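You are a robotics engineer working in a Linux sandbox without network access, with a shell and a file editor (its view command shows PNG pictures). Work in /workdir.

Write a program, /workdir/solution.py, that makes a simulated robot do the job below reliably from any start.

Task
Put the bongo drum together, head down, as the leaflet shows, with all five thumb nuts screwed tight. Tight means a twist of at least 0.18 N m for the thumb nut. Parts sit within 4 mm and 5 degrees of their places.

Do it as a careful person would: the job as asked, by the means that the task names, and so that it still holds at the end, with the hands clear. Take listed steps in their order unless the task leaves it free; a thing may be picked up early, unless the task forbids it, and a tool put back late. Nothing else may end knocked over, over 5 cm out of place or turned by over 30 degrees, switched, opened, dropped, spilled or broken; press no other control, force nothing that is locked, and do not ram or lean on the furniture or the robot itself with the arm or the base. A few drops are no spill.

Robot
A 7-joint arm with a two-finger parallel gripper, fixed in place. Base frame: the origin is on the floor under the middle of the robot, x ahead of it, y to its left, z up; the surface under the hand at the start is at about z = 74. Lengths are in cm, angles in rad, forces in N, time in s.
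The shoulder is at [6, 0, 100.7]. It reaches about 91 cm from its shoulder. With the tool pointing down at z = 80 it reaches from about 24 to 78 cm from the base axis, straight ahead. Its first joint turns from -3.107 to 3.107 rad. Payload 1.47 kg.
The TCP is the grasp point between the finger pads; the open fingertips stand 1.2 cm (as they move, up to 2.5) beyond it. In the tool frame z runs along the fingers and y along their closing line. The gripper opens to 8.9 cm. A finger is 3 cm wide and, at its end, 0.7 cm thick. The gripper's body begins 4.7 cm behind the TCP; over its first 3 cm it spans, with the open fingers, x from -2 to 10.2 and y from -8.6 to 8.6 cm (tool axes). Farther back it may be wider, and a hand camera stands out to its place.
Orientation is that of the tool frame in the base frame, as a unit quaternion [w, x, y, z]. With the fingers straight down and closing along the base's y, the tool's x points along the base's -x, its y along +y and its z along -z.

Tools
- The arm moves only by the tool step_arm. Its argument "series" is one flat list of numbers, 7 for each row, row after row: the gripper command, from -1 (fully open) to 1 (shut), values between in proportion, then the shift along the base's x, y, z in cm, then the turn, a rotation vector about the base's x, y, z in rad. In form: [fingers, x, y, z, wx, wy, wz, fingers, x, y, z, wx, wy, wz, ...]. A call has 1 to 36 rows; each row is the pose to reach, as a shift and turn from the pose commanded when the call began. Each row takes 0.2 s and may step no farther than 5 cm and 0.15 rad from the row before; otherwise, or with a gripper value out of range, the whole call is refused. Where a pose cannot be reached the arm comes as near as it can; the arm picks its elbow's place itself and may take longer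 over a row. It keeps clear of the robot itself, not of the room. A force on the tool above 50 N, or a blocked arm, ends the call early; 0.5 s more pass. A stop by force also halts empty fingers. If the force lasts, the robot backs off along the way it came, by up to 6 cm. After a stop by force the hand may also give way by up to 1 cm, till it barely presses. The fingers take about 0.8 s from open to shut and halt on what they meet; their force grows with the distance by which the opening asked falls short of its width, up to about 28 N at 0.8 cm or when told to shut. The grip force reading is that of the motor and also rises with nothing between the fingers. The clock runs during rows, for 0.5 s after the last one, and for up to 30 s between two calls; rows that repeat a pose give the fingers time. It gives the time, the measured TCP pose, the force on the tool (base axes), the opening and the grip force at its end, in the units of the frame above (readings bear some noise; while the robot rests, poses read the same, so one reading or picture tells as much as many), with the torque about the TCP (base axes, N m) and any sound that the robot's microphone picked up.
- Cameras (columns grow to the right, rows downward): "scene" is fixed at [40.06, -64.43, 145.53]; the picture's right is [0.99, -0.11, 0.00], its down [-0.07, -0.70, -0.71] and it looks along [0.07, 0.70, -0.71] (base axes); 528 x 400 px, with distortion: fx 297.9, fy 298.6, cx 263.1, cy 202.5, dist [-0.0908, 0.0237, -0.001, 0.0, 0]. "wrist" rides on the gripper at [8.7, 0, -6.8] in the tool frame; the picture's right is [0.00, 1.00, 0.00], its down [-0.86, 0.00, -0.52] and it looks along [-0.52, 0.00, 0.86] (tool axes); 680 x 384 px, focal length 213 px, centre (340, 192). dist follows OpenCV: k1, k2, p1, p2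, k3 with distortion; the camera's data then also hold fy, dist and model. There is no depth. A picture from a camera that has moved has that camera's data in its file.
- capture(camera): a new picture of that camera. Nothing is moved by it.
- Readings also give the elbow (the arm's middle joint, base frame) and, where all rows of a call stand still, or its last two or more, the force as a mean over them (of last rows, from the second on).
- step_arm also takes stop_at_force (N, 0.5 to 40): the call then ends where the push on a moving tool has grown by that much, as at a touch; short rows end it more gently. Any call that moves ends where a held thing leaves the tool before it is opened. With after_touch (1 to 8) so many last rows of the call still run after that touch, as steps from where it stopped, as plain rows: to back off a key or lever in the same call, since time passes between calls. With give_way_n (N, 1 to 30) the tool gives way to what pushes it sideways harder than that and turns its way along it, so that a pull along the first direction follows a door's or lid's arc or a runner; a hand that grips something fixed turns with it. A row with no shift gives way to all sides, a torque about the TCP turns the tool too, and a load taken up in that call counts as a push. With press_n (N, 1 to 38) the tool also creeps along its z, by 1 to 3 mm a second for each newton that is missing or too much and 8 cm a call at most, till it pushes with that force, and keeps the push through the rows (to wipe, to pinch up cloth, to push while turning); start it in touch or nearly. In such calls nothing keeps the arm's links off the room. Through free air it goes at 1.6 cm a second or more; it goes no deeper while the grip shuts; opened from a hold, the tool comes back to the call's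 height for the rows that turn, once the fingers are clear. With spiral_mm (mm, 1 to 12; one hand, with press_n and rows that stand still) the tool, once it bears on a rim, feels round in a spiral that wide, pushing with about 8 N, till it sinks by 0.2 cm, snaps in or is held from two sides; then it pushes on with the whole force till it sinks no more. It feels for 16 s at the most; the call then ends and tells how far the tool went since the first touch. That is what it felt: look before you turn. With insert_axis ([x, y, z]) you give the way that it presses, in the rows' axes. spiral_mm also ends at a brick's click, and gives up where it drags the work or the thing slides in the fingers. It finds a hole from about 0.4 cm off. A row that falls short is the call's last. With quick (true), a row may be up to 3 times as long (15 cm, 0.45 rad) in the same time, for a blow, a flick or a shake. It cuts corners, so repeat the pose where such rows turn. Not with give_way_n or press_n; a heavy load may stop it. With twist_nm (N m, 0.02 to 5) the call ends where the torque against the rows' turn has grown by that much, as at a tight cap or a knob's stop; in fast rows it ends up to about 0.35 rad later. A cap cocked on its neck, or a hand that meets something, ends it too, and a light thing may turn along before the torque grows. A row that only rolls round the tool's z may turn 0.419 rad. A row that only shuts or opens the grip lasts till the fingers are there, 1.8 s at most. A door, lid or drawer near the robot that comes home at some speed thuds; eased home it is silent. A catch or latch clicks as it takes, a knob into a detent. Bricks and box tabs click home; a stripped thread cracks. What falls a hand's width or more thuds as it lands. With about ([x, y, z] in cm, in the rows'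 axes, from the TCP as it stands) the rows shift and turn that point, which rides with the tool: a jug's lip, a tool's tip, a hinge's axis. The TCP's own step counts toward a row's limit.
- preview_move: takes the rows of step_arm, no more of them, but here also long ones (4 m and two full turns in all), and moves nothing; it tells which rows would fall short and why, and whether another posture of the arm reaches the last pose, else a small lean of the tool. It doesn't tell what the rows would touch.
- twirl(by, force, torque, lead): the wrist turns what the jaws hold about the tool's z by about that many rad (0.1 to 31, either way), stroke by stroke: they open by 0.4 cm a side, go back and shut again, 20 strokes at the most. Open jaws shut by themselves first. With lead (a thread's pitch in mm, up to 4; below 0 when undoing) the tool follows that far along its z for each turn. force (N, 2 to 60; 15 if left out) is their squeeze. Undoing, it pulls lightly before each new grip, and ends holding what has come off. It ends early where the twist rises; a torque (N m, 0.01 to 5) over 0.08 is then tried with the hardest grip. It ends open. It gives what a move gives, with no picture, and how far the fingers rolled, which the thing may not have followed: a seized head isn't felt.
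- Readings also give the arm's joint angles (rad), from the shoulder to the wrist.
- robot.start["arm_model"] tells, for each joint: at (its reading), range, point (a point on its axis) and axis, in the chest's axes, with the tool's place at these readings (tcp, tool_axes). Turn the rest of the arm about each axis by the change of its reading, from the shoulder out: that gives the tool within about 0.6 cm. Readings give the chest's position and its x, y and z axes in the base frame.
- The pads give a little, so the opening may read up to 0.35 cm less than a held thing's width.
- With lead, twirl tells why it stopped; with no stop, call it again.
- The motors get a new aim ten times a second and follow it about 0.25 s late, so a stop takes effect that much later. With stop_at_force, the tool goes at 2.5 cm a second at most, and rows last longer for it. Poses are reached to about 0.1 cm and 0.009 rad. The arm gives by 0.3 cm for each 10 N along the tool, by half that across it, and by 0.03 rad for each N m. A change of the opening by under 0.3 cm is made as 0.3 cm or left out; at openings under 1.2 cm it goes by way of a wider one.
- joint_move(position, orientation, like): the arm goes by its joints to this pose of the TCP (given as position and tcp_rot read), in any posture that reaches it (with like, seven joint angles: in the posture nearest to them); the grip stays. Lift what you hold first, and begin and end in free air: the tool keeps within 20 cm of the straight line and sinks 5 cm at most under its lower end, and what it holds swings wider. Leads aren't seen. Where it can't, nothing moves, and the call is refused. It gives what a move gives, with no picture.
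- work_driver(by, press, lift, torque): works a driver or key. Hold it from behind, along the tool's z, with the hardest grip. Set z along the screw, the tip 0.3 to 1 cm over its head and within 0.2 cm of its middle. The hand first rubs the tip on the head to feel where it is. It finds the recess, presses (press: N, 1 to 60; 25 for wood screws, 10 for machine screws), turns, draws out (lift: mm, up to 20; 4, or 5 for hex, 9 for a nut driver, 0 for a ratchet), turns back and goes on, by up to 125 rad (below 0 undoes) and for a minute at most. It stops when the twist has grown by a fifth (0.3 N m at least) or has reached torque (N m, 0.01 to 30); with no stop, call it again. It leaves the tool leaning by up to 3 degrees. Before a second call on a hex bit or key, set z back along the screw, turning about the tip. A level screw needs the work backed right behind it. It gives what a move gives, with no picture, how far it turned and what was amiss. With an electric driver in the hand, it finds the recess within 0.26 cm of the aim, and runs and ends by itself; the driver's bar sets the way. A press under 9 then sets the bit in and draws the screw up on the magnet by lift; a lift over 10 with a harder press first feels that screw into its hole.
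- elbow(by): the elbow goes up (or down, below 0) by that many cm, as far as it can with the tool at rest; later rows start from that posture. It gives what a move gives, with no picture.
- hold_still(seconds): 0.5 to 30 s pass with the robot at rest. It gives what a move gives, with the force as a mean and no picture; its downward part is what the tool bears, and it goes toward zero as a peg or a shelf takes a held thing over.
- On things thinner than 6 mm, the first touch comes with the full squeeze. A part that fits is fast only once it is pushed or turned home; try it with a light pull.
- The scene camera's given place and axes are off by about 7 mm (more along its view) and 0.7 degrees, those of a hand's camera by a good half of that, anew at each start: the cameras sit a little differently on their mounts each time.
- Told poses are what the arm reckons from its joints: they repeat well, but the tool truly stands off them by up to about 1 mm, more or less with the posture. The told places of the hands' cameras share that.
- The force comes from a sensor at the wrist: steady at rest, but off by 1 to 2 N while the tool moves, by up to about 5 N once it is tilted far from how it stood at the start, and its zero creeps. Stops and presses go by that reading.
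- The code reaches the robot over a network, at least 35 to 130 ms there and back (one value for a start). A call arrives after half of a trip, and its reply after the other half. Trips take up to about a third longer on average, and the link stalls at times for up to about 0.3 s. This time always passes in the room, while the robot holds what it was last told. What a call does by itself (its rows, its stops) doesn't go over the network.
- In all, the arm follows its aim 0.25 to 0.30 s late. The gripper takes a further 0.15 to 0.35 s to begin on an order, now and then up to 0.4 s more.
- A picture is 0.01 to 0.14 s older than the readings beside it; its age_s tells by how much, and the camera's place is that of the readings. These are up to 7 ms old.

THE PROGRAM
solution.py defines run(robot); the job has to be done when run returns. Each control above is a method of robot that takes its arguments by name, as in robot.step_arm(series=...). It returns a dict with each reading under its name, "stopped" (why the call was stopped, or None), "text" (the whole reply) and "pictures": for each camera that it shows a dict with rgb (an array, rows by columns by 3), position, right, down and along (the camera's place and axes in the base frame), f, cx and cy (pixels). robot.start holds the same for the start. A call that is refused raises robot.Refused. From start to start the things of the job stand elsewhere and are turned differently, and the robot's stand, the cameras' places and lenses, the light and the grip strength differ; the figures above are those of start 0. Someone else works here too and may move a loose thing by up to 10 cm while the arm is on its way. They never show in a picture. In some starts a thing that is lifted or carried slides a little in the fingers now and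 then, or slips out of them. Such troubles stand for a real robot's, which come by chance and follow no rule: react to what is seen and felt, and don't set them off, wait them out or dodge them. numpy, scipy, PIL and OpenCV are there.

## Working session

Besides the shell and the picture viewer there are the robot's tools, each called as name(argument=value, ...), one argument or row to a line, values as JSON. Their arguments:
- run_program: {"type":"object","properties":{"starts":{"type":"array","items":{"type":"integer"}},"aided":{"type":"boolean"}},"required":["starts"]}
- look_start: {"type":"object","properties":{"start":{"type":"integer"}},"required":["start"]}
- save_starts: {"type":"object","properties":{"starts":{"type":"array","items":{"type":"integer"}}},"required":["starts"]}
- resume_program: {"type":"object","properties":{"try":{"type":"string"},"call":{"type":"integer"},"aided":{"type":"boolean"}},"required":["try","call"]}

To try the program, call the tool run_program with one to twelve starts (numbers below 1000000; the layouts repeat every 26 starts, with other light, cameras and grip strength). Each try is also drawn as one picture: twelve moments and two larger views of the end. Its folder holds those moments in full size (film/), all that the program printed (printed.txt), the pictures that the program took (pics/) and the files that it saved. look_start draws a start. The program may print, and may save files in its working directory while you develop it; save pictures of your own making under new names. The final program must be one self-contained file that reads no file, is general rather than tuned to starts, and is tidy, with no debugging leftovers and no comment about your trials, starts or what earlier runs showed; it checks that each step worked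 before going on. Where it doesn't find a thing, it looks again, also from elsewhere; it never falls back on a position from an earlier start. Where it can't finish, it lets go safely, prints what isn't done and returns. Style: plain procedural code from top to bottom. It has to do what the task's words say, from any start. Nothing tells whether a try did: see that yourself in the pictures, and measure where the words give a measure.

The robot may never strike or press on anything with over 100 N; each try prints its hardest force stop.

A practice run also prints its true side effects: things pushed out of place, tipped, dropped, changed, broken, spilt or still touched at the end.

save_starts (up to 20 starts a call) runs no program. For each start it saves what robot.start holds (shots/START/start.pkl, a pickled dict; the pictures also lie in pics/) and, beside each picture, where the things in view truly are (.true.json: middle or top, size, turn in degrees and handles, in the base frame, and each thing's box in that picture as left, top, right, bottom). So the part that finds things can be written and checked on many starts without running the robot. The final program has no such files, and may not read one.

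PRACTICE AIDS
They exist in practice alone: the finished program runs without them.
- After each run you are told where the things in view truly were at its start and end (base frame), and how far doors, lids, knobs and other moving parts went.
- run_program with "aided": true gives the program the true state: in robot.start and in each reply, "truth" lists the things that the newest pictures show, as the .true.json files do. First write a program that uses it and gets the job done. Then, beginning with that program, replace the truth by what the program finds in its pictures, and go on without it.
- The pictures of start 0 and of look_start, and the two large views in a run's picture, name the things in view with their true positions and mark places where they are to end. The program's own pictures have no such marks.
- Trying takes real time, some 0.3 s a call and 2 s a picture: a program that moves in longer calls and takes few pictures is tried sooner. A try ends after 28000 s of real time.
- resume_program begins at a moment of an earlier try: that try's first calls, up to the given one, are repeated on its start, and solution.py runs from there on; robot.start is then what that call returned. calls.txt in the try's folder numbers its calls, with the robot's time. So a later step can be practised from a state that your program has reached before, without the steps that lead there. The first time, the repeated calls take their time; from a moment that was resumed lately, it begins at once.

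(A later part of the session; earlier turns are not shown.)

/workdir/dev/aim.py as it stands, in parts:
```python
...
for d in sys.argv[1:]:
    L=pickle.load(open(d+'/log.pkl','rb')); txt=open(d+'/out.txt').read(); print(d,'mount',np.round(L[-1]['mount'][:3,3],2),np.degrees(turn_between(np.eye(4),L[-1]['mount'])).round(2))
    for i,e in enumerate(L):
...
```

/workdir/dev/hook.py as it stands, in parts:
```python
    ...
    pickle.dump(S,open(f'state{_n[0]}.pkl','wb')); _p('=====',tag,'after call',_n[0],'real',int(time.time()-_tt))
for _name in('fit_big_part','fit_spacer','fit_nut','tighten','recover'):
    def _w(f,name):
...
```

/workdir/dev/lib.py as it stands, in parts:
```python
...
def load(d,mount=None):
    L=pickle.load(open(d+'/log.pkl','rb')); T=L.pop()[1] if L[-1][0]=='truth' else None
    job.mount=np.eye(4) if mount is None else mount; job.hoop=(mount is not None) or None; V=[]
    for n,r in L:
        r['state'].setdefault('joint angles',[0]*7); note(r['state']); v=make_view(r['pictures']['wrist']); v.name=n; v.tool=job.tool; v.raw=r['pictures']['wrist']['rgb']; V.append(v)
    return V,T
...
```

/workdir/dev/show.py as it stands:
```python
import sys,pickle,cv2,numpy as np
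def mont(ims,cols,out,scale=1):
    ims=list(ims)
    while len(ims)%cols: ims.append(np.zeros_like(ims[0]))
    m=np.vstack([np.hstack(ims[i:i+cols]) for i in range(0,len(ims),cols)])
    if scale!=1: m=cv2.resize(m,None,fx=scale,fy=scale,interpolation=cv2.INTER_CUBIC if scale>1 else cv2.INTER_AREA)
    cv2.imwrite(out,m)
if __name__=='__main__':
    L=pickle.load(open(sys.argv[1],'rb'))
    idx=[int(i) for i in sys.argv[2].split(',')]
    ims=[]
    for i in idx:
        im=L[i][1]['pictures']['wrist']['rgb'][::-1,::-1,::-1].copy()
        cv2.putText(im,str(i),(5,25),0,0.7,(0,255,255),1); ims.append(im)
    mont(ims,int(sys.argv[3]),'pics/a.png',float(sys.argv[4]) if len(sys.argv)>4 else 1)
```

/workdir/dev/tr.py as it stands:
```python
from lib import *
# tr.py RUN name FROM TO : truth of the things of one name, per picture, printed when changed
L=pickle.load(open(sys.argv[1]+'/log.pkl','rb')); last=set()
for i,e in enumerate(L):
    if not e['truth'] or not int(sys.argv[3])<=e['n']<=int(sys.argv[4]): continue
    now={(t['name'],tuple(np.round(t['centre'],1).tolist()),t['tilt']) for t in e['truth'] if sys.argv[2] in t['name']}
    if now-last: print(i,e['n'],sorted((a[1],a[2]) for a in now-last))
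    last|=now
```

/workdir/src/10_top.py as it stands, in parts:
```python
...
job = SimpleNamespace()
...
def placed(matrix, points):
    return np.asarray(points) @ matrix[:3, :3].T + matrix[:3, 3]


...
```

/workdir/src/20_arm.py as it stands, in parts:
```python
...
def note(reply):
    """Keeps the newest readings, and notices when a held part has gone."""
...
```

```bash
cd /workdir && dev/lg 016_start7 66 108 200; python dev/tr.py runs/016_start7 "drum h" 0 108; cat dev/pics.py | tail -22
```

```text
66 joint >fetch>take>close_on>cross t 106.7 [2.38, 45.16, 96.15] F [-0.1, 0.0, 0.3] w 2.97 q [1.28, -0.05, 0.36, 2.11, 0.04, 1.08, -1.79] like [1.64, -0.04, 0.01, 2.11, 0.02, 1.08, -1.78] 
67 joint >fetch>take>close_on>cross t 107.9 [-1.47, 44.69, 96.19] F [-0.3, -0.2, 0.2] w 2.97 q [1.63, -0.05, 0.09, 2.11, 0.05, 1.08, -1.46] 
68 joint >fetch>take>close_on>cross t 109.5 [-5.21, 43.93, 96.35] F [-0.1, 0.2, 0.3] w 2.97 q [2.35, -0.08, -0.54, 2.14, 0.02, 1.04, -1.09] 
69 joint >fetch>take>close_on>cross t 113.2 [-8.94, 42.68, 96.43] F [-0.3, 0.1, 0.3] w 2.97 q [0.01, 0.29, 1.96, 2.17, -0.25, 1.02, -0.55] 
70 joint >fetch>take>close_on>cross t 114.4 [-12.65, 41.16, 96.53] F [-0.2, 0.0, 0.1] w 2.97 q [0.06, 0.33, 2.0, 2.2, -0.32, 0.99, -0.14] 
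71 joint >fetch>take>close_on>cross t 115.8 [-16.17, 39.32, 96.62] F [-0.1, 0.2, 0.3] w 2.97 q [0.25, 0.46, 1.96, 2.22, -0.52, 1.02, 0.36] 
72 PIC 24 tch>take>close_on>confirm>look
 fitW head 1 at [-23.26 35.37 74.] tilt [0. 0.] d [0.03 -0.01 0.] [-0. 0. 0.] agree [0.88 153.]
73 >take>close_on>travel>move <8N> t 123.0 [-16.1, 39.35, 81.35] F [-0.1, 0.1, 0.3] w 2.97 q [0.85, 0.38, 1.2, 2.39, -0.66, 0.56, 0.44] 
74 PIC 25 tch>take>close_on>confirm>look
 fitW head 1 at [-23.29 35.39 74.] tilt [0. 0.] d [-0.03 0.02 0.] [-0. 0. 0.] agree [0.85 132.]
75 g>fetch>take>close_on>move t 124.3 [-16.13, 39.38, 80.4] F [-0.1, -0.2, 0.2] w 2.97 q [0.9, 0.39, 1.14, 2.4, -0.71, 0.53, 0.48] 
76 ke>close_on>feel_down>move <4.0N> t 126.5 [-16.15, 39.38, 77.4] F [-0.1, 0.1, 0.3] w 2.97 q [1.03, 0.46, 0.98, 2.38, -0.84, 0.49, 0.56] 
77 >take>close_on>set_fingers t 128.0 [-16.14, 39.38, 77.4] F [0.0, 0.0, 0.2] w 0.71 q [1.03, 0.46, 0.98, 2.38, -0.83, 0.49, 0.56] 
78 part>bring>fetch>take>move t 129.4 [-16.11, 39.35, 81.36] F [0.0, 0.2, -0.4] w 0.71 q [0.86, 0.37, 1.19, 2.4, -0.66, 0.56, 0.43] 
79 PIC 26 ing>fetch>take>check_hold>look
 fitW head 1 at [-23.19 35.31 78.] tilt [-0.3 0.1] d [0.07 -0.07 0.05] [-0.2 -0.2 0.3] agree [0.84 117.] hold [-0.16 -8.17 3.33]
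80 art>bring>carry>go_up>move t 132.3 [-16.06, 39.38, 96.76] F [-0.1, 0.0, -0.6] w 0.71 q [0.21, 0.42, 1.99, 2.22, -0.48, 1.0, 0.32] 
81 joint big_part>bring>carry>cross t 133.6 [-11.4, 41.75, 96.68] F [0.0, 0.2, -0.6] w 0.71 q [-0.05, 0.32, 2.09, 2.23, -0.35, 0.96, 0.2] 
82 joint_move REFUSED it found no way there; nothing moved [2.5 -0.19 -0.63 2.24 -0.13 0.92 0.01]
83 art>bring>carry>cross>move t 134.9 [-6.44, 43.56, 96.75] F [-0.2, 0.0, -0.3] w 0.71 q [-0.11, 0.35, 2.04, 2.23, -0.38, 0.97, 0.2] 
84 joint_move REFUSED it found no way there; nothing moved [1.73 -0.15 0. 2.24 0.02 0.91 -0.13]
85 art>bring>carry>cross>move t 136.2 [-1.35, 44.8, 96.71] F [0.0, 0.0, -0.4] w 0.71 q [-0.18, 0.39, 2.0, 2.22, -0.43, 0.98, 0.2] 
86 joint_move REFUSED it found no way there; nothing moved [1.61 -0.14 0. 2.24 0.02 0.91 -0.16]
87 art>bring>carry>cross>move t 137.6 [3.93, 45.41, 96.66] F [-0.1, 0.1, -0.4] w 0.71 q [-0.26, 0.4, 1.98, 2.22, -0.44, 0.99, 0.2] 
88 joint_move REFUSED it found no way there; nothing moved [1.49 -0.14 0. 2.24 0.03 0.91 -0.18]
89 art>bring>carry>cross>move t 138.9 [9.13, 45.43, 96.67] F [0.0, 0.2, -0.5] w 0.71 q [-0.34, 0.44, 1.96, 2.22, -0.48, 1.0, 0.2] 
90 joint big_part>bring>carry>cross t 142.2 [14.39, 44.89, 96.63] F [0.2, 0.2, -0.6] w 0.71 q [1.32, -0.14, 0.06, 2.23, 0.04, 0.91, -0.22] 
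91 PIC 27 >bring>line_up>check_hold>look
 fitW head 1 at [6.2 45.34 92.53] tilt [-1. -6.7] d [-0.02 0.09 -0.78] [6.7 -1.2 0.7] agree [0.63 129.] hold [-0.18 -8.19 4.11]
 fitW hoop 1 at [6.22 45.19 74.] tilt [-0. -0.] d [0. -0. -0.] [0. -0. 0.] agree [0.16 103.]
TROUBLE the drum isn't where it was fit_big_part>bring>line_up
===== ('recover',) after call 91 real 252
92 >set_down>carry>go_up>move t 144.2 [14.37, 44.85, 98.31] F [0.0, 0.1, -0.5] w 0.71 q [1.31, -0.16, 0.06, 2.2, 0.04, 0.96, -0.22] 
93 joint cover>set_down>carry>cross t 145.4 [9.18, 45.16, 98.14] F [0.0, 0.1, -0.4] w 0.71 q [1.44, -0.16, 0.05, 2.2, 0.04, 0.97, -0.15] 
94 joint cover>set_down>carry>cross t 146.3 [3.93, 44.86, 97.94] F [0.0, 0.3, -0.5] w 0.71 q [1.48, -0.15, 0.12, 2.2, 0.04, 0.99, -0.08] 
95 joint cover>set_down>carry>cross t 147.3 [-1.21, 43.98, 97.81] F [-0.1, 0.1, -0.6] w 0.71 q [1.66, -0.15, 0.06, 2.19, 0.02, 1.01, 0.0] 
96 joint cover>set_down>carry>cross t 148.9 [-6.15, 42.58, 97.64] F [-0.1, -0.1, -0.4] w 0.71 q [2.44, -0.17, -0.56, 2.19, -0.1, 1.03, 0.16] 
97 joint_move REFUSED it found no way there; nothing moved [0.01 0.32 2.05 2.17 -0.32 1.1 0.4]
98 >set_down>carry>cross>move t 150.3 [-10.99, 40.45, 97.48] F [0.1, 0.1, -0.4] w 0.71 q [2.47, -0.16, -0.48, 2.18, -0.08, 1.06, 0.2] 
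99 joint_move REFUSED it found no way there; nothing moved [0.3 0.46 1.93 2.16 -0.46 1.17 0.57]
100 >set_down>carry>cross>move t 151.9 [-15.44, 37.95, 97.22] F [0.0, 0.2, -0.6] w 0.71 q [2.62, -0.16, -0.52, 2.18, -0.08, 1.07, 0.27] 
101 PIC 28 cover>set_down>check_hold>look
 fitW head 1 at [-23.21 35.51 93.6] tilt [-0.6 0.] d [0.08 0.11 0.39] [-0.2 -0.4 -0.5] agree [0.84 120.] hold [-0.09 -8.09 3.72]
102 recover>set_down>move <5N> t 156.5 [-15.45, 37.93, 90.26] F [0.0, 0.1, -0.3] w 0.71 q [2.98, -0.08, -0.88, 2.3, -0.07, 0.86, 0.26] {'out of reach, approached as far as the arm can': "row 2 (row 2:
103 er>set_down>feel_down>move <3.0N> t 157.3 [-15.47, 37.93, 90.28] F [0.0, 0.0, -0.3] w 0.71 q [2.98, -0.08, -0.88, 2.3, -0.07, 0.86, 0.26] {'out of reach, approached as far as the arm can': "row 1 
TROUBLE something lies where the head was to be put down recover>set_down
===== ('recover',) after call 103 real 271
TROUBLE there's no clear place for the head recover>set_down
===== ('recover',) after call 103 real 271
TROUBLE there's no clear place for the head recover>set_down
===== ('recover',) after call 103 real 271
TROUBLE there's no clear place for the head recover>set_down
===== ('recover',) after call 103 real 271
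TROUBLE there's no clear place for the head recover>set_down
===== ('recover',) after call 103 real 271
TROUBLE there's no clear place for the head recover>set_down
TROUBLE there's no clear place for the head withdraw>set_down
104 withdraw>feel_down>move <4.0N> t 158.2 [-15.46, 37.93, 90.28] F [0.0, 0.2, -0.1] w 0.71 q [2.98, -0.08, -0.88, 2.3, -0.07, 0.86, 0.26] {'out of reach, approached as far as the arm can': "row 1 (ro
105 ithdraw>let_go>set_fingers t 159.4 [-15.47, 37.94, 90.29] F [0.0, 0.1, 0.4] w 1.84 q [2.98, -0.08, -0.88, 2.3, -0.07, 0.86, 0.26] 
106 withdraw>set_fingers t 160.2 [-15.46, 37.93, 90.28] F [0.1, 0.0, 0.4] w 1.84 q [2.98, -0.08, -0.88, 2.3, -0.07, 0.86, 0.26] 
107 withdraw>rise>move t 161.4 [-15.45, 37.93, 94.3] F [0.0, 0.0, 0.3] w 1.84 q [2.94, -0.16, -0.83, 2.24, -0.13, 0.99, 0.31] 
108 withdraw>rise>go_up>move t 162.9 [-15.47, 37.93, 105.93] F [0.0, 0.0, 0.1] w 1.84 q [2.62, -0.2, -0.48, 1.97, -0.09, 1.32, 0.28] 
0 6 [((-23.2, 35.4, 74.9), 0), ((6.2, 46.0, 82.4), 0)]
26 79 [((-23.2, 35.3, 78.9), 0)]
27 91 [((6.3, 45.3, 93.9), 7), ((9.4, 47.2, 82.4), 0)]
28 101 [((-23.2, 35.5, 94.6), 1)]
from lib import *
def loadrun(d):
    L=pickle.load(open(d+'/log.pkl','rb'))
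    for e in L: e['pic']['rgb']=cv2.imdecode(e['pic']['rgb'],1)
    return L
def view_of(e,mount=None):
    job.mount=e['mount'] if mount is None else mount; job.calibrated=True; e['state'].setdefault('joint angles',[0]*7); note(e['state']); v=make_view(e['pic']); v.raw=e['pic']['rgb']; v.tool=job.tool; return v
if __name__=='__main__':
    L=loadrun(sys.argv[1]); ims=[]; sc=float(sys.argv[4]); crop=[int(x) for x in sys.argv[5].split(',')] if len(sys.argv)>5 else (0,680,0,384)
    for i in map(int,sys.argv[2].split(',')):
        e=L[i]; v=view_of(e,L[-1]['mount']); im=draw(v,[SimpleNamespace(pose=p,edges=E) for k,p,E in e['fits']],sc,mask=len(sys.argv)>6)[::-1,::-1]
        im=im[int(crop[2]*sc):int(crop[3]*sc),int(crop[0]*sc):int(crop[1]*sc)][::-1,::-1].copy(); cv2.putText(im,str(i),(5,25),0,0.7,(0,255,255),2); ims.append(im)
    mont(ims,int(sys.argv[3]),'pics/a.png')
```

```bash
cd /workdir && dev/lg 016_start0 118 156 190 | sed 's/ q \[.*\]//' ; python dev/tr.py runs/016_start0 "ring" 100 260
```

```text
118 >take>close_on>travel>move <8N> t 208.9 [60.54, 18.18, 80.74] F [-0.2, 0.0, 0.0] w 3.96 
119 PIC 41 tch>take>close_on>confirm>look
 fitW ring 1 at [66.18 15.16 74.] tilt [0. -0.] d [0.01 -0.06 -0.] [0. 0. 0.1] agree [0.77 370.]
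120 g>fetch>take>close_on>move t 210.3 [60.58, 18.08, 79.71] F [-0.2, 0.1, 0.0] w 3.96 
121 ke>close_on>feel_down>move <4.0N> t 212.5 [60.62, 18.2, 76.66] F [-0.1, 0.2, -0.1] w 3.96 
122 >take>close_on>set_fingers t 213.9 [60.64, 18.21, 76.69] F [0.5, -0.7, 0.2] w 1.84 
123 part>bring>fetch>take>move t 215.3 [60.6, 18.17, 80.65] F [-0.1, 0.1, -3.0] w 1.84 
124 PIC 42 ing>fetch>take>check_hold>look
 fitW ring 1 at [66.16 15.17 77.96] tilt [-0.2 0.2] d [0.02 0.07 -0.01] [0.1 -0.2 0.5] agree [0.8 248.] hold [-0.03 6.32 2.68]
125 art>bring>carry>go_up>move t 218.4 [60.62, 18.2, 96.11] F [-0.1, -0.1, -3.1] w 1.84 
126 joint big_part>bring>carry>cross t 220.5 [40.9, 30.43, 96.05] F [-0.1, 0.0, -3.1] w 1.84 
127 PIC 43 >bring>line_up>check_hold>look
 fitW ring 1 at [47.15 29.69 93.35] tilt [-0.1 0.4] d [-0.02 -0. 0.01] [-0.1 -0. 0.2] agree [0.76 246.] hold [-0.03 6.3 2.67]
 fitW hoop 1 at [47.09 29.73 74.] tilt [-0. -0.] d [0. 0. 0.] [-0. -0. -0.] agree [0.76 92.]
128 ig_part>bring>line_up>move t 222.8 [40.87, 30.45, 94.41] F [-0.2, 0.1, -3.2] w 1.84 
129 PIC 44 >bring>line_up>check_hold>look
 fitW ring 1 at [47.14 29.73 91.66] tilt [0.1 -0.2] d [0.03 -0.02 -0.03] [-0. 0. -0.2] agree [0.77 250.] hold [-0.06 6.33 2.7]
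 fitW hoop 1 at [47.09 29.73 74.] tilt [-0. -0.] d [0.01 -0. 0.] [0. 0. -0.] agree [0.71 69.]
130 ig_part>bring>line_up>move t 224.9 [40.81, 30.43, 93.9] F [0.0, 0.0, -2.9] w 1.84 
131 >lower_onto>feel_down>move <3.0N> t 227.7 [40.8, 30.49, 89.92] F [-0.7, -0.1, -1.9] w 1.84 stopped in row 11: TOUCH 
132 t_big_part>lower_onto>move t 229.4 [40.76, 30.43, 90.51] F [1.7, 0.0, -3.6] w 1.84 
133 PIC 45 r_onto>line_up>check_hold>look
 fitW ring 1 at [47.03 29.72 87.79] tilt [0.2 -0.] d [-0. 0.01 0.03] [-0.1 0.1 -0.1] agree [0.64 249.] hold [-0.04 6.33 2.67]
 fitW hoop 1 at [47.1 29.73 74.] tilt [-0. -0.] d [0.01 0. 0.] [-0. -0. 0.1] agree [0.57 17.]
134 rt>lower_onto>line_up>move t 231.5 [40.82, 30.44, 90.46] F [-0.2, 0.2, -3.0] w 1.84 
135 >lower_onto>feel_down>move <4.0N> t 232.8 [40.85, 30.48, 89.94] F [-0.5, 0.2, -2.0] w 1.84 stopped in row 3: TOUCH 
136 fit_big_part>lower_onto {'press_n': 8, 'spiral_mm': 3, 'insert_axis': [0, 0, -1]} t 250.0 [40.87, 30.25, 89.91] F [3.2, 4.4, 3.4] w 1.84 TEXT 9
ft_torque: [-0.07, 0.04, 0.36]
gripper_width: 1.84
grip_force: 27.8
joint angles: [0.609, 0.045, 0.103, 2.197, 0.002, 0.887, -0.756]
elbow: [11.09, 4.21, 129.71]
joints allow a turn about the tool's z of: [3.84, -2.269]
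the tool went since the first touch: [0.01, -0.26, 0.0]
chest position: [0.02, 0.02, 100.69]
chest axes: [[1.0, 0.0, 0.0], [0.0, 1.0, -0.0001], [0.0, 0.0001, 1.0]] {'the tool went since the first touch': [0.01, -0.26, 0.0]}
137 >lower_onto>feel_down>move <5.0N> t 251.0 [40.82, 30.25, 89.9] F [-0.6, 1.0, -1.7] w 1.84 stopped in row 2: TOUCH 
138 t_big_part>lower_onto>move t 252.0 [40.83, 30.23, 90.43] F [0.2, 0.5, -3.0] w 1.84 
139 PIC 46 r_onto>line_up>check_hold>look
 fitW ring 1 at [47.13 29.58 87.81] tilt [-0.9 0.2] d [-0.02 0.01 -0.01] [-0.1 -0.1 0.1] agree [0.68 250.] hold [-0.03 6.31 2.68]
 fitW hoop 1 at [47.04 29.79 74.] tilt [-0. -0.] d [-0.06 0.06 -0.] [0. 0. -0.3] agree [0.51 15.]
140 rt>lower_onto>line_up>move t 254.1 [40.85, 30.47, 90.6] F [0.8, -1.0, -3.1] w 1.84 
141 >lower_onto>feel_down>move <5.0N> t 255.4 [40.83, 30.51, 89.92] F [0.9, -0.7, -2.4] w 1.84 stopped in row 4: TOUCH 
142 fit_big_part>lower_onto {'press_n': 8, 'spiral_mm': 4, 'insert_axis': [0, 0, -1]} t 272.6 [40.92, 30.42, 89.9] F [-2.9, 0.3, 2.9] w 1.84 TEXT 
ft_torque: [-0.08, 0.15, -0.31]
gripper_width: 1.84
grip_force: 27.6
joint angles: [0.59, 0.056, 0.124, 2.183, 0.005, 0.895, -0.754]
elbow: [11.3, 4.3, 129.69]
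joints allow a turn about the tool's z of: [3.84, -2.269]
the tool went since the first touch: [0.05, -0.07, 0.0]
chest position: [0.01, 0.01, 100.69]
chest axes: [[1.0, 0.0, 0.0001], [0.0, 1.0, 0.0], [-0.0001, 0.0, 1.0]] {'the tool went since the first touch': [0.05, -0.07, 0.0]}
143 >lower_onto>feel_down>move <5.0N> t 273.6 [40.91, 30.38, 89.92] F [-2.2, 0.9, -1.6] w 1.84 stopped in row 2: TOUCH 
144 t_big_part>lower_onto>move t 274.6 [40.92, 30.35, 90.42] F [-2.6, 1.2, -3.7] w 1.84 
145 PIC 47 r_onto>line_up>check_hold>look
 fitW ring 1 at [47.17 29.63 87.64] tilt [0.1 0.4] d [0.01 0.01 -0.04] [-0.3 -0.1 0.5] agree [0.66 247.] hold [-0.02 6.32 2.73]
 fitW hoop 1 at [47.09 29.76 74.] tilt [-0. -0.] d [0.05 -0.03 0.] [-0. -0. 0.2] agree [0.53 14.]
146 rt>lower_onto>line_up>move t 276.7 [40.94, 30.44, 90.52] F [-0.6, 0.1, -3.5] w 1.84 
147 >lower_onto>feel_down>move <6.0N> t 278.0 [40.87, 30.43, 89.93] F [-0.4, -0.2, -2.2] w 1.84 stopped in row 4: TOUCH 
148 fit_big_part>lower_onto {'press_n': 8, 'spiral_mm': 5, 'insert_axis': [0, 0, -1]} t 295.2 [41.48, 30.65, 89.96] F [-4.9, 4.6, 3.4] w 1.84 TE
ft_torque: [-0.05, 0.13, 0.02]
gripper_width: 1.84
grip_force: 27.9
joint angles: [0.569, 0.068, 0.138, 2.169, 0.01, 0.89, -0.756]
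elbow: [11.7, 4.5, 129.59]
joints allow a turn about the tool's z of: [3.84, -2.269]
the tool went since the first touch: [0.58, 0.17, 0.01]
chest position: [0.01, 0.02, 100.69]
chest axes: [[1.0, 0.0, 0.0002], [0.0, 1.0, -0.0001], [-0.0002, 0.0001, 1.0]] {'the tool went since the first touch': [0.58, 0.17, 0.01]}
149 >lower_onto>feel_down>move <5.0N> t 296.2 [41.45, 30.61, 89.96] F [-0.9, -0.3, -1.7] w 1.84 stopped in row 2: TOUCH 
150 t_big_part>lower_onto>move t 297.2 [41.43, 30.61, 90.52] F [0.0, 0.0, -3.3] w 1.84 
151 PIC 48 r_onto>line_up>check_hold>look
 fitW ring 1 at [47.73 29.86 87.77] tilt [-0.4 0.2] d [0.03 -0.06 -0.01] [-0.6 -0.1 -0.5] agree [0.65 249.] hold [-0.08 6.35 2.73]
 fitW hoop 1 at [47.34 29.95 74.] tilt [-0. -0.] d [0.25 0.19 0.] [0. 0. -0.6] agree [0.51 19.]
152 rt>lower_onto>line_up>move t 299.3 [41.22, 30.69, 90.56] F [2.9, -0.5, -3.7] w 1.84 
TROUBLE the ring doesn't go onto its seat fit_big_part>lower_onto
===== ('recover',) after call 152 real 681
153 >set_down>carry>go_up>move t 300.5 [41.07, 30.75, 96.15] F [0.0, 0.2, -3.1] w 1.88 
154 joint cover>set_down>carry>cross t 302.7 [60.59, 18.47, 96.08] F [0.0, 0.0, -3.2] w 1.88 
155 PIC 49 cover>set_down>check_hold>look
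 fitW ring 1 at [66.08 15.42 93.2] tilt [1.1 -0.] d [-0.05 -0.01 -0.08] [0.1 1. 0.] agree [0.75 261.] hold [-0.11 6.31 2.81]
156 recover>set_down>move <5N> t 311.5 [60.78, 18.04, 80.78] F [-0.2, 0.1, -3.2] w 1.88 
35 101 [((66.9, 15.9, 74.9), 0)]
42 124 [((66.9, 15.9, 78.9), 0)]
43 127 [((47.5, 30.6, 94.2), 0)]
44 129 [((47.5, 30.7, 92.6), 0)]
45 133 [((47.4, 30.7, 88.7), 0)]
46 139 [((47.5, 30.5, 88.7), 1)]
47 145 [((47.6, 30.6, 88.5), 1)]
48 151 [((48.1, 30.8, 88.7), 0)]
49 155 [((66.8, 16.1, 94.1), 1)]
50 163 [((66.9, 16.1, 74.9), 0)]
59 185 [((66.8, 16.2, 78.9), 0)]
60 188 [((48.0, 30.8, 94.2), 0)]
61 190 [((47.7, 30.9, 92.6), 0)]
62 194 [((47.8, 30.9, 88.7), 0)]
63 200 [((48.0, 30.8, 88.7), 0)]
64 206 [((47.9, 30.9, 88.6), 0)]
65 212 [((48.4, 31.2, 88.7), 0)]
66 216 [((66.9, 15.8, 93.9), 0)]
67 224 [((67.0, 16.0, 74.9), 0)]
```

```bash
cd /workdir && dev/lg 016_start0 60 117 190 | sed 's/ q \[.*\]//' | grep -v "joint \|PIC"; python dev/tr.py runs/016_start0 "drum" 0 260; dev/lg 016_start0 228 252 190 | grep "fit\|TROU"
```

```text
 fitW hoop 3 at [47.1 29.75 74.] tilt [-0. -0.] d [-0.01 -0.01 0.] [0. -0. -0.1] agree [0.77 978.]
===== ('fit_big_part', 'head') after call 62 real 216
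63 >take>close_on>set_fingers t 99.9 [47.09, 29.76, 95.98] F [-0.1, -0.1, -0.2] w 3.04 
 fitW head 1 at [18.08 39.54 74.] tilt [0. -0.] d [-0.04 0.06 -0.] [0. 0. -0.] agree [0.87 159.]
66 >take>close_on>travel>move <8N> t 109.2 [12.18, 33.93, 81.44] F [0.1, 0.1, 0.0] w 3.04 
 fitW head 1 at [18.14 39.53 74.] tilt [0. -0.] d [0.06 -0.01 0.] [0. -0. 0.] agree [0.84 138.]
68 g>fetch>take>close_on>move t 110.4 [12.17, 33.99, 80.35] F [0.0, 0.1, -0.2] w 3.04 
69 ke>close_on>feel_down>move <4.0N> t 112.5 [12.09, 33.96, 77.38] F [0.1, 0.2, 0.0] w 3.04 
70 >take>close_on>set_fingers t 113.8 [12.09, 33.96, 77.39] F [0.1, -0.2, 0.3] w 0.72 
71 part>bring>fetch>take>move t 115.3 [12.07, 33.93, 81.39] F [0.0, 0.2, -1.0] w 0.72 
 fitW head 1 at [18.09 39.48 77.99] tilt [0.1 0.1] d [-0.03 -0.02 0.01] [0. 0.1 0.] agree [0.8 129.] hold [-0.19 8.19 3.39]
73 art>bring>carry>go_up>move t 118.3 [12.13, 34.01, 96.72] F [0.1, 0.1, -0.8] w 0.72 
 fitW head 1 at [47.15 29.72 93.25] tilt [-0. -0.2] d [-0.03 0.04 -0.06] [0.3 0.1 0.1] agree [0.84 129.] hold [-0.17 8.15 3.45]
 fitW hoop 1 at [47.1 29.76 74.] tilt [-0. -0.] d [0. 0.01 0.] [0. -0. -0.] agree [0.54 106.]
76 ig_part>bring>line_up>move t 121.5 [39.4, 32.76, 95.12] F [0.0, 0.0, -0.8] w 0.72 
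77 it_big_part>feel_down>move <4.0N> t 128.1 [39.43, 32.72, 80.97] F [0.0, 0.0, -0.8] w 0.72 
 fitW head 1 at [47.1 29.79 77.61] tilt [0.1 0.2] d [0.04 0.02 0.02] [-0.1 0.3 0.2] agree [0.87 130.] hold [-0.14 8.18 3.43]
 fitW hoop 1 at [47.11 29.72 74.] tilt [-0. -0.] d [0.01 -0.03 -0.] [0. 0. 0.] agree [0.49 36.]
79 fit_big_part>line_up>move t 129.9 [39.51, 32.62, 80.37] F [0.0, 0.0, -0.9] w 0.72 
80 >lower_onto>feel_down>move <3.0N> t 132.0 [39.5, 32.77, 77.98] F [-0.3, -0.5, 0.7] w 0.76 stopped in row 7: TOUCH 
81 ig_part>let_go>set_fingers t 133.2 [39.48, 32.77, 77.97] F [0.0, 0.0, -0.1] w 1.84 
82 fit_big_part>go_up>move t 136.0 [39.52, 32.76, 95.98] F [0.0, 0.1, -0.1] w 1.84 
 fitW hoop 3 at [47.1 29.74 74.] tilt [-0. -0.] d [-0.01 0.02 0.] [0. 0. 0.1] agree [0.75 658.]
 fitW head 3 at [47.08 29.76 74.62] tilt [0. -0.2] d [-0.02 0.02 0.02] [0.2 0. -0.] agree [0.84 500.]
===== ('fit_big_part', 'shell') after call 88 real 270
89 >take>close_on>set_fingers t 148.1 [47.11, 29.73, 96.0] F [-0.1, 0.1, 0.0] w 3.36 
 fitW shell 1 at [32.41 53.35 74.] tilt [-0. -0.] d [0.03 -0.03 -0.] [0. 0. 0.] agree [0.89 160.]
92 >take>close_on>travel>move <8N> t 158.0 [36.26, 48.77, 90.24] F [-0.1, 0.0, -0.1] w 3.36 
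 fitW shell 1 at [32.33 53.31 74.] tilt [-0. -0.] d [-0.08 -0.04 0.] [0. -0. 0.] agree [0.85 129.]
94 g>fetch>take>close_on>move t 159.2 [36.08, 48.89, 89.13] F [-0.3, 0.1, 0.0] w 3.36 
95 ke>close_on>feel_down>move <4.0N> t 161.2 [36.13, 48.91, 86.19] F [-0.2, 0.0, 0.0] w 3.36 
96 >take>close_on>set_fingers t 162.6 [36.17, 48.91, 86.2] F [-1.3, 0.0, 0.0] w 1.2 
97 part>bring>fetch>take>move t 164.2 [36.15, 48.89, 90.2] F [-0.3, 0.2, -3.3] w 1.2 
 fitW shell 1 at [32.52 53.22 78.05] tilt [-0.2 0.2] d [0.2 -0.06 0.06] [-0.1 -0.2 -0.5] agree [0.75 103.] hold [-0.01 -6.82 11.54]
99 art>bring>carry>go_up>move t 166.9 [36.2, 48.93, 105.5] F [-0.2, 0.0, -3.3] w 1.2 
 fitW shell 1 at [47. 29.82 93.23] tilt [-0.1 0.1] d [-0.06 -0.03 -0.07] [-0. -0.1 0.4] agree [0.71 104.] hold [-0.08 -6.84 11.61]
 fitW hoop 1 at [47.09 29.73 74.] tilt [-0. -0.] d [-0.02 -0.01 -0.] [0. -0. 0.] agree [0.63 71.]
102 ig_part>bring>line_up>move t 171.5 [51.1, 25.41, 103.85] F [-0.1, 0.0, -3.3] w 1.2 
103 it_big_part>feel_down>move <4.0N> t 177.9 [50.98, 25.47, 90.14] F [-0.1, 0.1, -2.9] w 1.2 
 fitW shell 1 at [47.02 29.62 77.93] tilt [0.2 0.5] d [-0.05 -0.05 -0.01] [-0.3 0.1 0.1] agree [0.74 103.] hold [-0.15 -6.84 11.62]
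 fitW hoop 1 at [47.08 29.72 74.] tilt [-0. -0.] d [-0. -0.01 -0.] [0. -0. 0.] agree [0.7 86.]
105 fit_big_part>line_up>move t 179.6 [51.01, 25.49, 89.52] F [-0.2, 0.0, -2.9] w 1.2 
106 >lower_onto>feel_down>move <3.0N> t 181.6 [50.99, 25.51, 87.12] F [-0.1, 0.4, -2.2] w 1.2 stopped in row 7: TOUCH 
107 ig_part>let_go>set_fingers t 183.3 [50.98, 25.51, 87.12] F [0.0, 0.0, -0.1] w 2.04 
108 fit_big_part>go_up>move t 185.2 [50.98, 25.49, 96.02] F [-0.1, 0.1, -0.2] w 2.04 
 fitW hoop 3 at [47.09 29.72 74.] tilt [-0. -0.] d [0.01 0. 0.] [-0. 0. -0.] agree [0.66 467.]
 fitW shell 3 at [47.13 29.73 74.92] tilt [0.5 0.5] d [0.04 0. 0.02] [-0.5 0.5 -0.] agree [0.81 378.]
===== ('fit_big_part', 'ring') after call 114 real 326
115 >take>close_on>set_fingers t 197.5 [47.06, 29.75, 95.98] F [-0.1, 0.1, -0.2] w 3.96 
 fitW ring 1 at [66.17 15.22 74.] tilt [0. -0.] d [-0.02 -0.02 -0.] [0. -0. -0.1] agree [0.71 491.]
0 5 [((18.1, 39.5, 74.9), 0), ((32.4, 53.4, 80.2), 0), ((46.5, 30.3, 82.4), 0)]
26 72 [((18.1, 39.5, 78.9), 0)]
27 75 [((47.1, 29.7, 94.2), 0)]
28 78 [((47.1, 29.8, 78.6), 0)]
29 84 [((47.1, 29.7, 75.5), 0)]
34 98 [((32.5, 53.3, 84.3), 0)]
35 101 [((47.1, 29.9, 99.5), 0)]
36 104 [((47.2, 29.7, 84.2), 0)]
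37 110 [((47.2, 29.8, 75.5), 0), ((47.2, 29.8, 81.1), 0)]
45 133 [((47.3, 29.8, 81.1), 0)]
46 139 [((47.3, 29.9, 81.1), 0)]
47 145 [((47.3, 29.8, 75.5), 0), ((47.4, 29.9, 81.1), 0)]
48 151 [((47.0, 30.5, 82.4), 0), ((47.8, 30.1, 75.5), 0), ((47.9, 30.2, 81.1), 0)]
49 155 [((46.8, 30.5, 82.4), 0), ((47.7, 30.0, 75.5), 0), ((47.8, 30.1, 81.1), 0)]
62 194 [((47.6, 30.0, 75.5), 0)]
63 200 [((46.9, 30.5, 82.4), 0), ((47.6, 30.1, 75.5), 0), ((47.8, 30.2, 81.1), 0)]
64 206 [((46.8, 30.6, 82.4), 0), ((47.6, 30.2, 75.5), 0), ((47.7, 30.3, 81.1), 0)]
65 212 [((47.3, 30.9, 82.4), 0), ((48.1, 30.4, 75.5), 0), ((48.2, 30.5, 81.1), 0)]
66 216 [((47.0, 30.7, 82.4), 0), ((47.8, 30.3, 75.5), 0), ((47.9, 30.4, 81.1), 0)]
 fitW hoop 3 at [47.56 30.19 74.] tilt [-0. -0.] d [0.04 0.11 -0.] [0. -0. 0.] agree [0.68 482.]
 fitW shell 3 at [47.89 30.38 74.9] tilt [0.2 0.5] d [0.09 0.03 0.01] [-0.1 -0.3 0.] agree [0.82 388.]
TROUBLE the shell doesn't sit right recover>inspect
 fitW hoop 3 at [47.57 30.21 74.] tilt [-0. -0.] d [0. 0.02 0.] [0. -0. 0.] agree [0.53 659.]
 fitW hoop 3 at [47.58 30.23 74.] tilt [-0. -0.] d [0.02 0.02 -0.] [-0. 0. -0.2] agree [0.53 659.]
TROUBLE the head isn't on the drum recover>inspect
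```

```bash
cd /workdir && cat > dev/t20.py <<'E'
# shell top offset from the drum's axis (3-view fit), and how the ring went on
from lib import *
import re
for d in sys.argv[1:]:
    L=pickle.load(open(d+'/log.pkl','rb')); txt=open(d+'/out.txt').read(); s=d[-7:]
    for e in L:
        F={f[0]:f[1] for f in e['fits']}
        if 'measure' in e['where'] and 'hoop' in F:
            for k,h in (('head',1.9),('shell',12.5)):
                if k in F: s+=' | %s %s'%(k,(placed(F[k],(0,0,h))-F['hoop'][:3,3])[:2].round(2)); s+=' bottom %s'%(F[k]-F['hoop'])[:2,3].round(2) if k=='shell' else ''
    part=txt[txt.find("'fit_big_part', 'ring'"):txt.find("'fit_spacer'")]
    print(s,'ring stops',re.findall(r"lower_onto>feel_down>move .*? t [\d.]+ \[[-\d.]+, [-\d.]+, ([\d.]+)\]",part)[:5])
E
python dev/t20.py runs/016_start{0,4,6,8,11,12,15,17,19,24,25}; python dev/pics.py runs/016_start0 44,45,46,48 2 1.4
```

```text
_start0 | head [-0.02  0.01] | shell [0.14 0.12] bottom [0.04 0.  ] | shell [0.35 0.24] bottom [0.24 0.16] | shell [0.36 0.3 ] bottom [0.33 0.19] | shell [0.38 0.3 ] bottom [0.38 0.3 ] | shell [0.44 0.23] bottom [0.44 0.23] | shell [0.32 0.19] bottom [0.32 0.19] ring stops ['89.92', '89.94', '89.9', '89.92', '89.92']
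_start4 | head [ 0.02 -0.03] | shell [0.22 0.13] bottom [0.09 0.14] | shell [0.22 0.12] bottom [0.12 0.08] ring stops ['88.92']
_start6 | head [0.01 0.04] | shell [0.17 0.15] bottom [0.03 0.08] ring stops ['88.97']
_start8 | head [-0.02  0.07] | shell [-0.01  0.03] bottom [-0.01 -0.06] ring stops ['88.93']
start11 | head [0.02 0.09] | shell [0.16 0.05] bottom [ 0.12 -0.15] ring stops ['89.78', '89.68', '88.65']
start12 | head [0.02 0.03] | shell [-0.08  0.07] bottom [-0.03  0.12] ring stops ['89.86', '89.88', '88.98']
start15 | head [ 0.03 -0.04] | shell [ 0.16 -0.  ] bottom [ 0.07 -0.09] | shell [0.17 0.02] bottom [ 0.09 -0.06] ring stops ['89.9', '88.93']
start17 | head [ 0.01 -0.15] | shell [ 0.09 -0.13] bottom [-0.07 -0.1 ] ring stops ['89.73', '88.97']
start19 | head [-33.72  15.88] | shell [-15.16  23.83] bottom [-15.16  23.83] | head [0.08 0.08] | shell [0.02 0.1 ] bottom [-0.05 -0.02] ring stops ['89.59']
start24 | head [-0.16  0.13] | shell [-0.06  0.13] bottom [-0.15  0.18] ring stops ['89.99', '88.88']
start25 | head [0.06 0.05] | shell [ 0.13 -0.01] bottom [ 0.01 -0.04] ring stops ['89.79', '88.99']
```

View /workdir/pics/a.png

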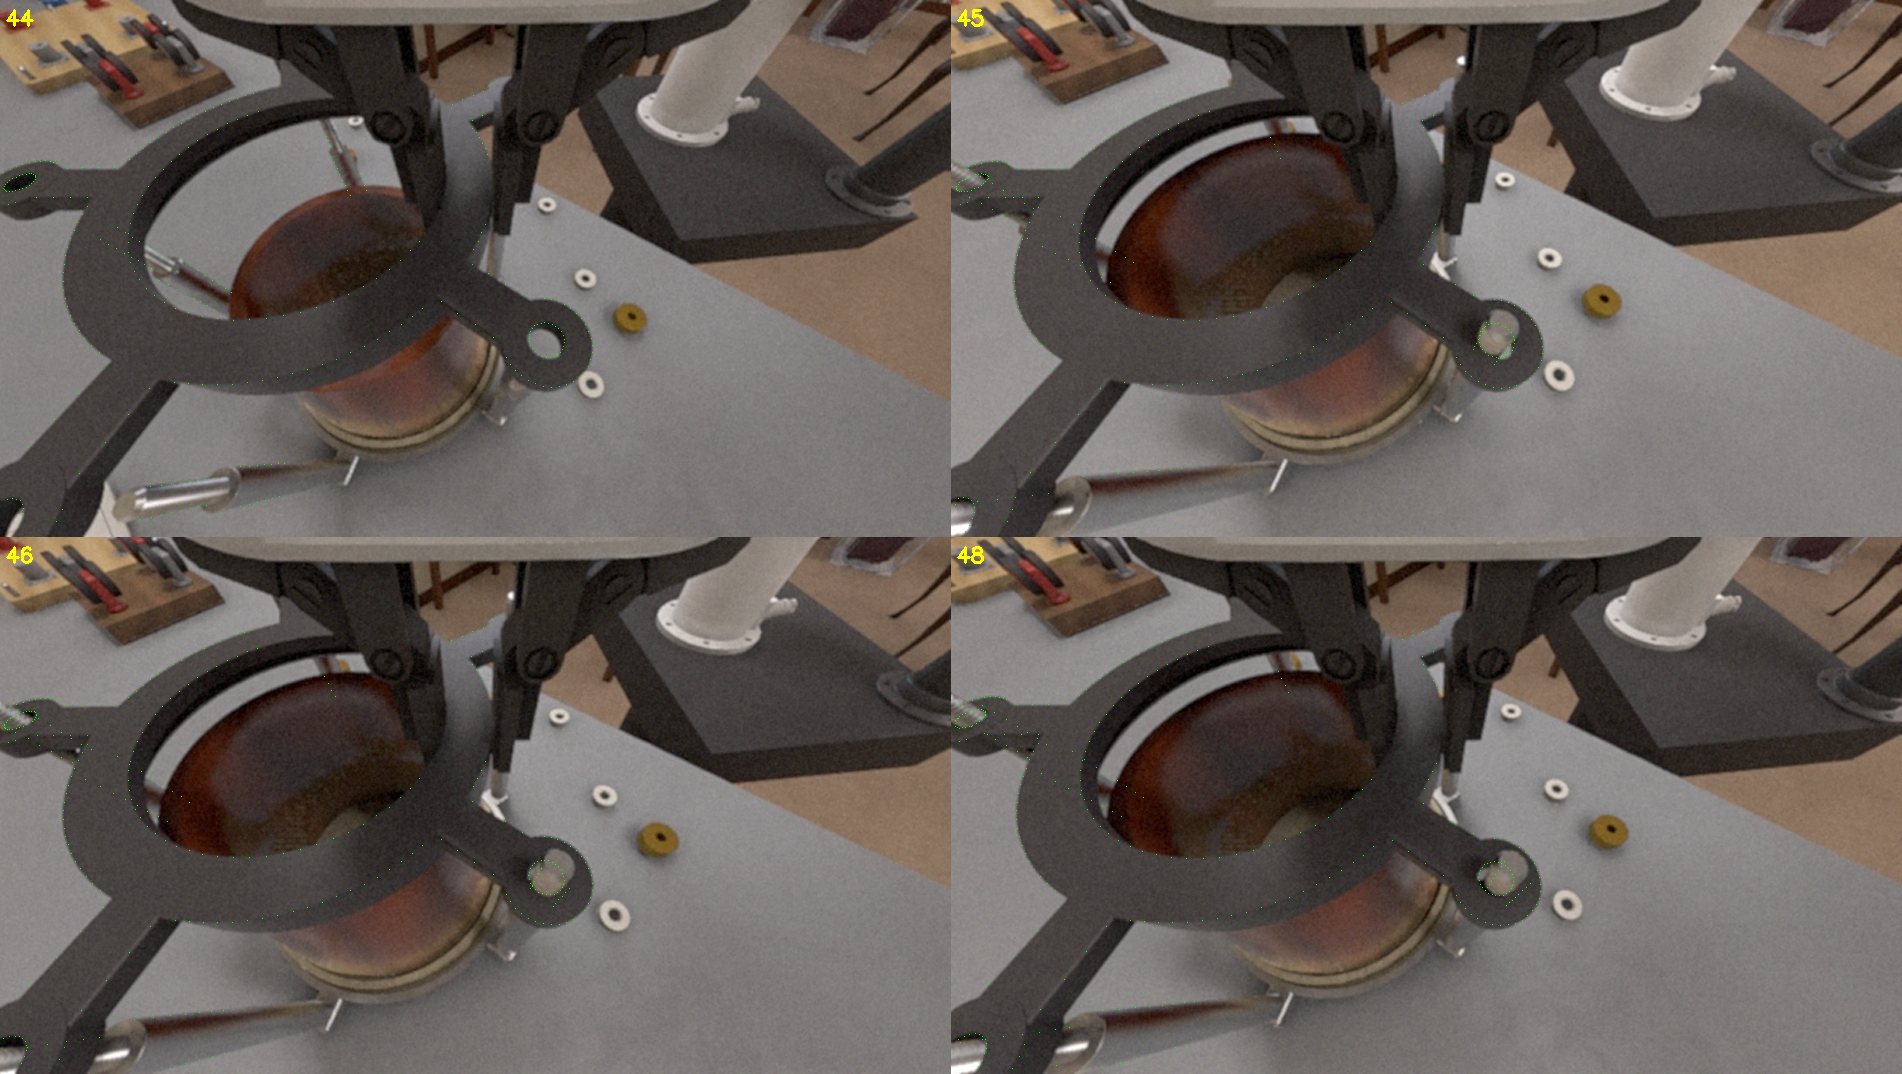

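```bash
cd /workdir && cat > dev/t21.py <<'E'
# shell: final offset in the tool frame against the last in-hand fit
from lib import *
for d in sys.argv[1:]:
    L=pickle.load(open(d+'/log.pkl','rb')); last=None
    for e in L:
        F={f[0]:f[1] for f in e['fits']}
        if e['held'] and e['held'][0]=='shell' and 'shell' in F and 'hoop' in F: note(e['state']); last=(job.tool,F['shell'],F['hoop'],e['truth'])
        if 'measure' in e['where'] and 'shell' in F and last:
            T,S,H,tr=last; R=T[:3,:3].T; t=[t for t in tr if t['name']=='drum shell'][0]
            print(d[-7:],'side %.0f'%np.sign((R@(S-T)[:3,3])[1]),'final top',(R@(placed(F['shell'],(0,0,12.5))-F['hoop'][:3,3]-(0,0,13.4)))[:2].round(2),'mid',(R@(placed(F['shell'],(0,0,6.25))-F['hoop'][:3,3]-(0,0,7.15)))[:2].round(2),'fit tilt',np.degrees(R@np.r_[S[:2,2],0])[:2].round(1),'true tilt',t['tilt'],'mid err',(R@(placed(S,(0,0,6.25))-t['centre'])).round(2)); break
E
python dev/t21.py runs/016_start{0,4,6,8,11,12,15,17,24,25}; dev/lg 016_start8 478 505 170 | sed 's/ q \[.*\]//' | grep -v "joint \|PIC"; python dev/tr.py runs/016_start8 nut 480 600;  dev/lg 016_start24 468 490 170 | sed 's/ q \[.*\]//' | grep -v "joint \|PIC"; python dev/tr.py runs/016_start24 nut 468 600
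```

```text
_start0 side -1 final top [0.18 0.  ] mid [0.11 0.01] fit tilt [ 0.5 -0.2] true tilt 0 mid err [-0.13 -0.09  0.01]
_start4 side 1 final top [ 0.18 -0.19] mid [ 0.11 -0.18] fit tilt [ 0.1 -0.3] true tilt 0 mid err [-0.12  0.08 -0.13]
_start6 side 1 final top [ 0.18 -0.13] mid [ 0.11 -0.1 ] fit tilt [0.1 0.1] true tilt 0 mid err [-0.07  0.01 -0.03]
_start8 side -1 final top [ 0.01 -0.03] mid [-0.02  0.01] fit tilt [0.  0.2] true tilt 0 mid err [ 0.12 -0.01 -0.02]
start11 side -1 final top [0.16 0.02] mid [0.1 0.1] fit tilt [-0.4 -0. ] true tilt 0 mid err [-0.1  -0.11 -0.06]
start12 side -1 final top [ 0.01 -0.1 ] mid [ 0.05 -0.1 ] fit tilt [-0.7 -0.9] true tilt 1 mid err [-0.13  0.1  -0.04]
start15 side -1 final top [ 0.16 -0.04] mid [0.13 0.01] fit tilt [-0.2 -0.3] true tilt 0 mid err [ 0.03  0.15 -0.05]
start17 side -1 final top [0.13 0.09] mid [0.05 0.11] fit tilt [-0.1  0. ] true tilt 1 mid err [-0.11 -0.08  0.04]
start24 side -1 final top [ 0.14 -0.03] mid [ 0.17 -0.07] fit tilt [ 0.1 -0.3] true tilt 0 mid err [-0.03  0.15 -0.07]
start25 side -1 final top [ 0.13 -0.04] mid [ 0.08 -0.01] fit tilt [-0.3  0.1] true tilt 0 mid err [-0.1   0.05 -0.06]
 fitW hoop 3 at [10.15 58.23 74.] tilt [0. -0.] d [0.01 0.07 0.] [0. 0. -0.4] agree [0.81 1143.]
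 fitW nut @0 3 at [19.85 54.44 88.95] tilt [0. -0.] d [0.01 -0.03 0.05] [-0. -0. -0.] agree [0.86 95.]
 fitW nut @1 3 at [16.71 66.27 88.96] tilt [0. -0.] d [-0.02 -0.02 0.06] [0. -0. 0.] agree [0.82 115.]
 fitW nut @2 3 at [4.5 66.93 89.01] tilt [0. -0.] d [-0.02 -0.05 0.11] [0. 0. -0.] agree [0.78 119.]
 fitW spacer @3 3 at [0.14 55.58 88.06] tilt [0. -0.] d [0.05 -0. 0.06] [0. 0. 0.] agree [0.75 102.]
 fitW nut @4 3 at [9.59 47.8 88.97] tilt [0. -0.] d [0.02 -0.05 0.07] [-0. -0. 0.] agree [0.8 154.]
===== ('fit_nut', 3) after call 479 real 2623
480 >take>close_on>set_fingers t 1453.5 [10.15, 58.16, 96.01] F [0.5, -1.1, 0.2] w 4.43 
482 >take>close_on>travel>move <8N> t 1462.7 [7.6, 41.39, 80.8] F [0.3, -1.2, 0.2] w 4.43 
 fitW nut 1 at [7.58 41.36 74.] tilt [-0. -0.] d [-0.01 -0.07 0.] [0. -0. -0.] agree [0.87 79.]
484 g>fetch>take>close_on>move t 1463.9 [7.57, 41.38, 79.64] F [0.3, -0.9, 0.3] w 4.43 
485 ke>close_on>feel_down>move <4.0N> t 1465.8 [7.52, 41.36, 76.75] F [0.5, -1.2, 0.1] w 4.43 
486 >take>close_on>set_fingers t 1467.1 [7.55, 41.36, 76.76] F [0.2, -1.2, 0.1] w 2.6 
487 _nut>bring>fetch>take>move t 1468.6 [7.62, 41.37, 80.8] F [0.4, -1.1, 0.3] w 0.0 stopped in row 4: the held thing left the
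TROUBLE the nut has slipped from the fingers nut>bring>fetch>take>move>note
===== ('recover',) after call 487 real 2635
488 recover>set_fingers t 1470.0 [7.62, 41.38, 80.8] F [0.2, -0.8, 0.2] w 1.99 
489 over>views_round>rise>move t 1471.2 [7.61, 41.3, 84.76] F [0.4, -1.2, 0.1] w 1.99 
490 iews_round>rise>go_up>move t 1472.6 [7.6, 41.27, 96.03] F [0.5, -0.9, 0.2] w 1.99 
 fitW hoop 3 at [10.15 58.24 74.] tilt [0. -0.] d [-0. 0. 0.] [0. 0. 0.1] agree [0.8 1160.]
 fitW nut @0 3 at [19.85 54.46 88.97] tilt [0. -0.] d [0. -0.04 0.07] [0. -0. -0.] agree [0.87 114.]
 fitW nut @1 3 at [16.73 66.28 88.96] tilt [0. -0.] d [0.02 -0.02 0.06] [-0. -0. 0.] agree [0.82 100.]
 fitW nut @2 3 at [4.54 67. 88.93] tilt [0. -0.] d [0.04 0.03 0.03] [0. -0. 0.] agree [0.77 100.]
 fitW spacer @3 3 at [0.16 55.58 88.07] tilt [0. -0.] d [0.06 0.02 0.07] [0. -0. 0.] agree [0.74 131.]
 fitW nut @4 3 at [9.6 47.82 88.98] tilt [0. -0.] d [0.01 -0.04 0.08] [-0. -0. -0.] agree [0.8 146.]
 fitW nut 7 at [10.71 44.82 74.] tilt [-0. 0.] d [0. -0.02 -0.] [-0. -0. 0.] agree [0.76 520.]
===== ('fit_nut', 3) after call 504 real 2657
TROUBLE there's no way to take the nut >fetch>take>close_on>plan_grip
===== ('recover',) after call 504 real 2659
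505 recover>set_fingers t 1500.1 [10.1, 58.25, 96.04] F [0.3, -0.9, 0.2] w 1.99 
131 483 [((4.4, 66.8, 89.7), 0), ((7.5, 41.3, 74.7), 0), ((9.5, 47.7, 89.7), 0), ((16.6, 66.2, 89.7), 0), ((19.8, 54.4, 89.7), 0)]
132 492 [((10.6, 44.8, 74.7), 180)]
 fitW nut 1 at [58.9 44.47 74.] tilt [-0. 0.] d [0.08 -0.25 0.] [-0. -0. 0.] agree [0.85 79.]
469 g>fetch>take>close_on>move t 1401.9 [58.84, 44.42, 79.78] F [-0.6, 0.3, 0.4] w 4.45 
470 ke>close_on>feel_down>move <4.0N> t 1404.1 [58.92, 44.43, 76.67] F [-0.9, 0.2, 0.5] w 4.45 
471 >take>close_on>set_fingers t 1405.5 [58.93, 44.43, 76.65] F [-0.7, 0.4, 0.6] w 2.68 
472 _nut>bring>fetch>take>move t 1407.0 [58.92, 44.5, 80.71] F [-0.5, 0.3, -0.2] w 2.68 
 fit nut 1 at [58.94 44.43 78.06] tilt [-0. 0.6] d [0.02 -0.12 -0.] [-0.6 -0. 0.] agree [0.68 59.] hold [-0.09 0.01 2.65]
474 nut>bring>carry>go_up>move t 1409.3 [57.37, 43.15, 95.94] F [-0.7, 0.1, -0.1] w 2.68 
TROUBLE the nut has slipped from the fingers fit_nut>bring>carry>cross>note
===== ('recover',) after call 475 real 2509
476 recover>set_fingers t 1412.5 [25.37, 58.39, 96.03] F [-0.5, 0.2, 0.2] w 2.0 
 fitW hoop 3 at [3.62 55.27 74.] tilt [0. -0.] d [-0.01 -0. -0.] [0. -0. -0.1] agree [0.73 1147.]
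 fitW nut @0 3 at [12.55 49.9 88.97] tilt [0. -0.] d [-0.01 -0.06 0.07] [0. -0. -0.] agree [0.86 134.]
 fitW nut @1 3 at [11.44 62.11 88.97] tilt [0. -0.] d [0.01 -0.02 0.07] [0. 0. 0.] agree [0.8 122.]
 fitW nut @2 3 at [-0.48 64.8 89.04] tilt [0. -0.] d [0.02 -0.01 0.14] [0. 0. 0.] agree [0.74 105.]
 fitW spacer @3 3 at [-6.69 54.31 88.09] tilt [0. -0.] d [0.05 0.01 0.09] [0. 0. 0.] agree [0.74 97.]
 fitW nut @4 3 at [1.3 45.11 89.] tilt [0. -0.] d [-0.04 -0.01 0.1] [-0. -0. 0.] agree [0.83 115.]
 fitW nut 7 at [16.46 62.43 74.] tilt [0. -0.] d [-0.3 0.25 0.] [0. 0. 0.] agree [0.28 538.]
 fitW nut @3 3 at [-6.8 54.36 87.99] tilt [0. -0.] d [-0.06 0.06 -0.91] [-0. -0. 0.] agree [0.29 104.]
===== ('fit_nut', 3) after call 490 real 2530
118 468 [((-0.6, 64.7, 89.7), 0), ((1.2, 45.0, 89.7), 0), ((11.3, 62.0, 89.7), 0), ((12.5, 49.8, 89.7), 0), ((58.7, 44.5, 74.7), 0)]
119 473 [((58.8, 44.6, 78.8), 1)]
120 478 [((16.7, 62.1, 75.3), 90)]
```

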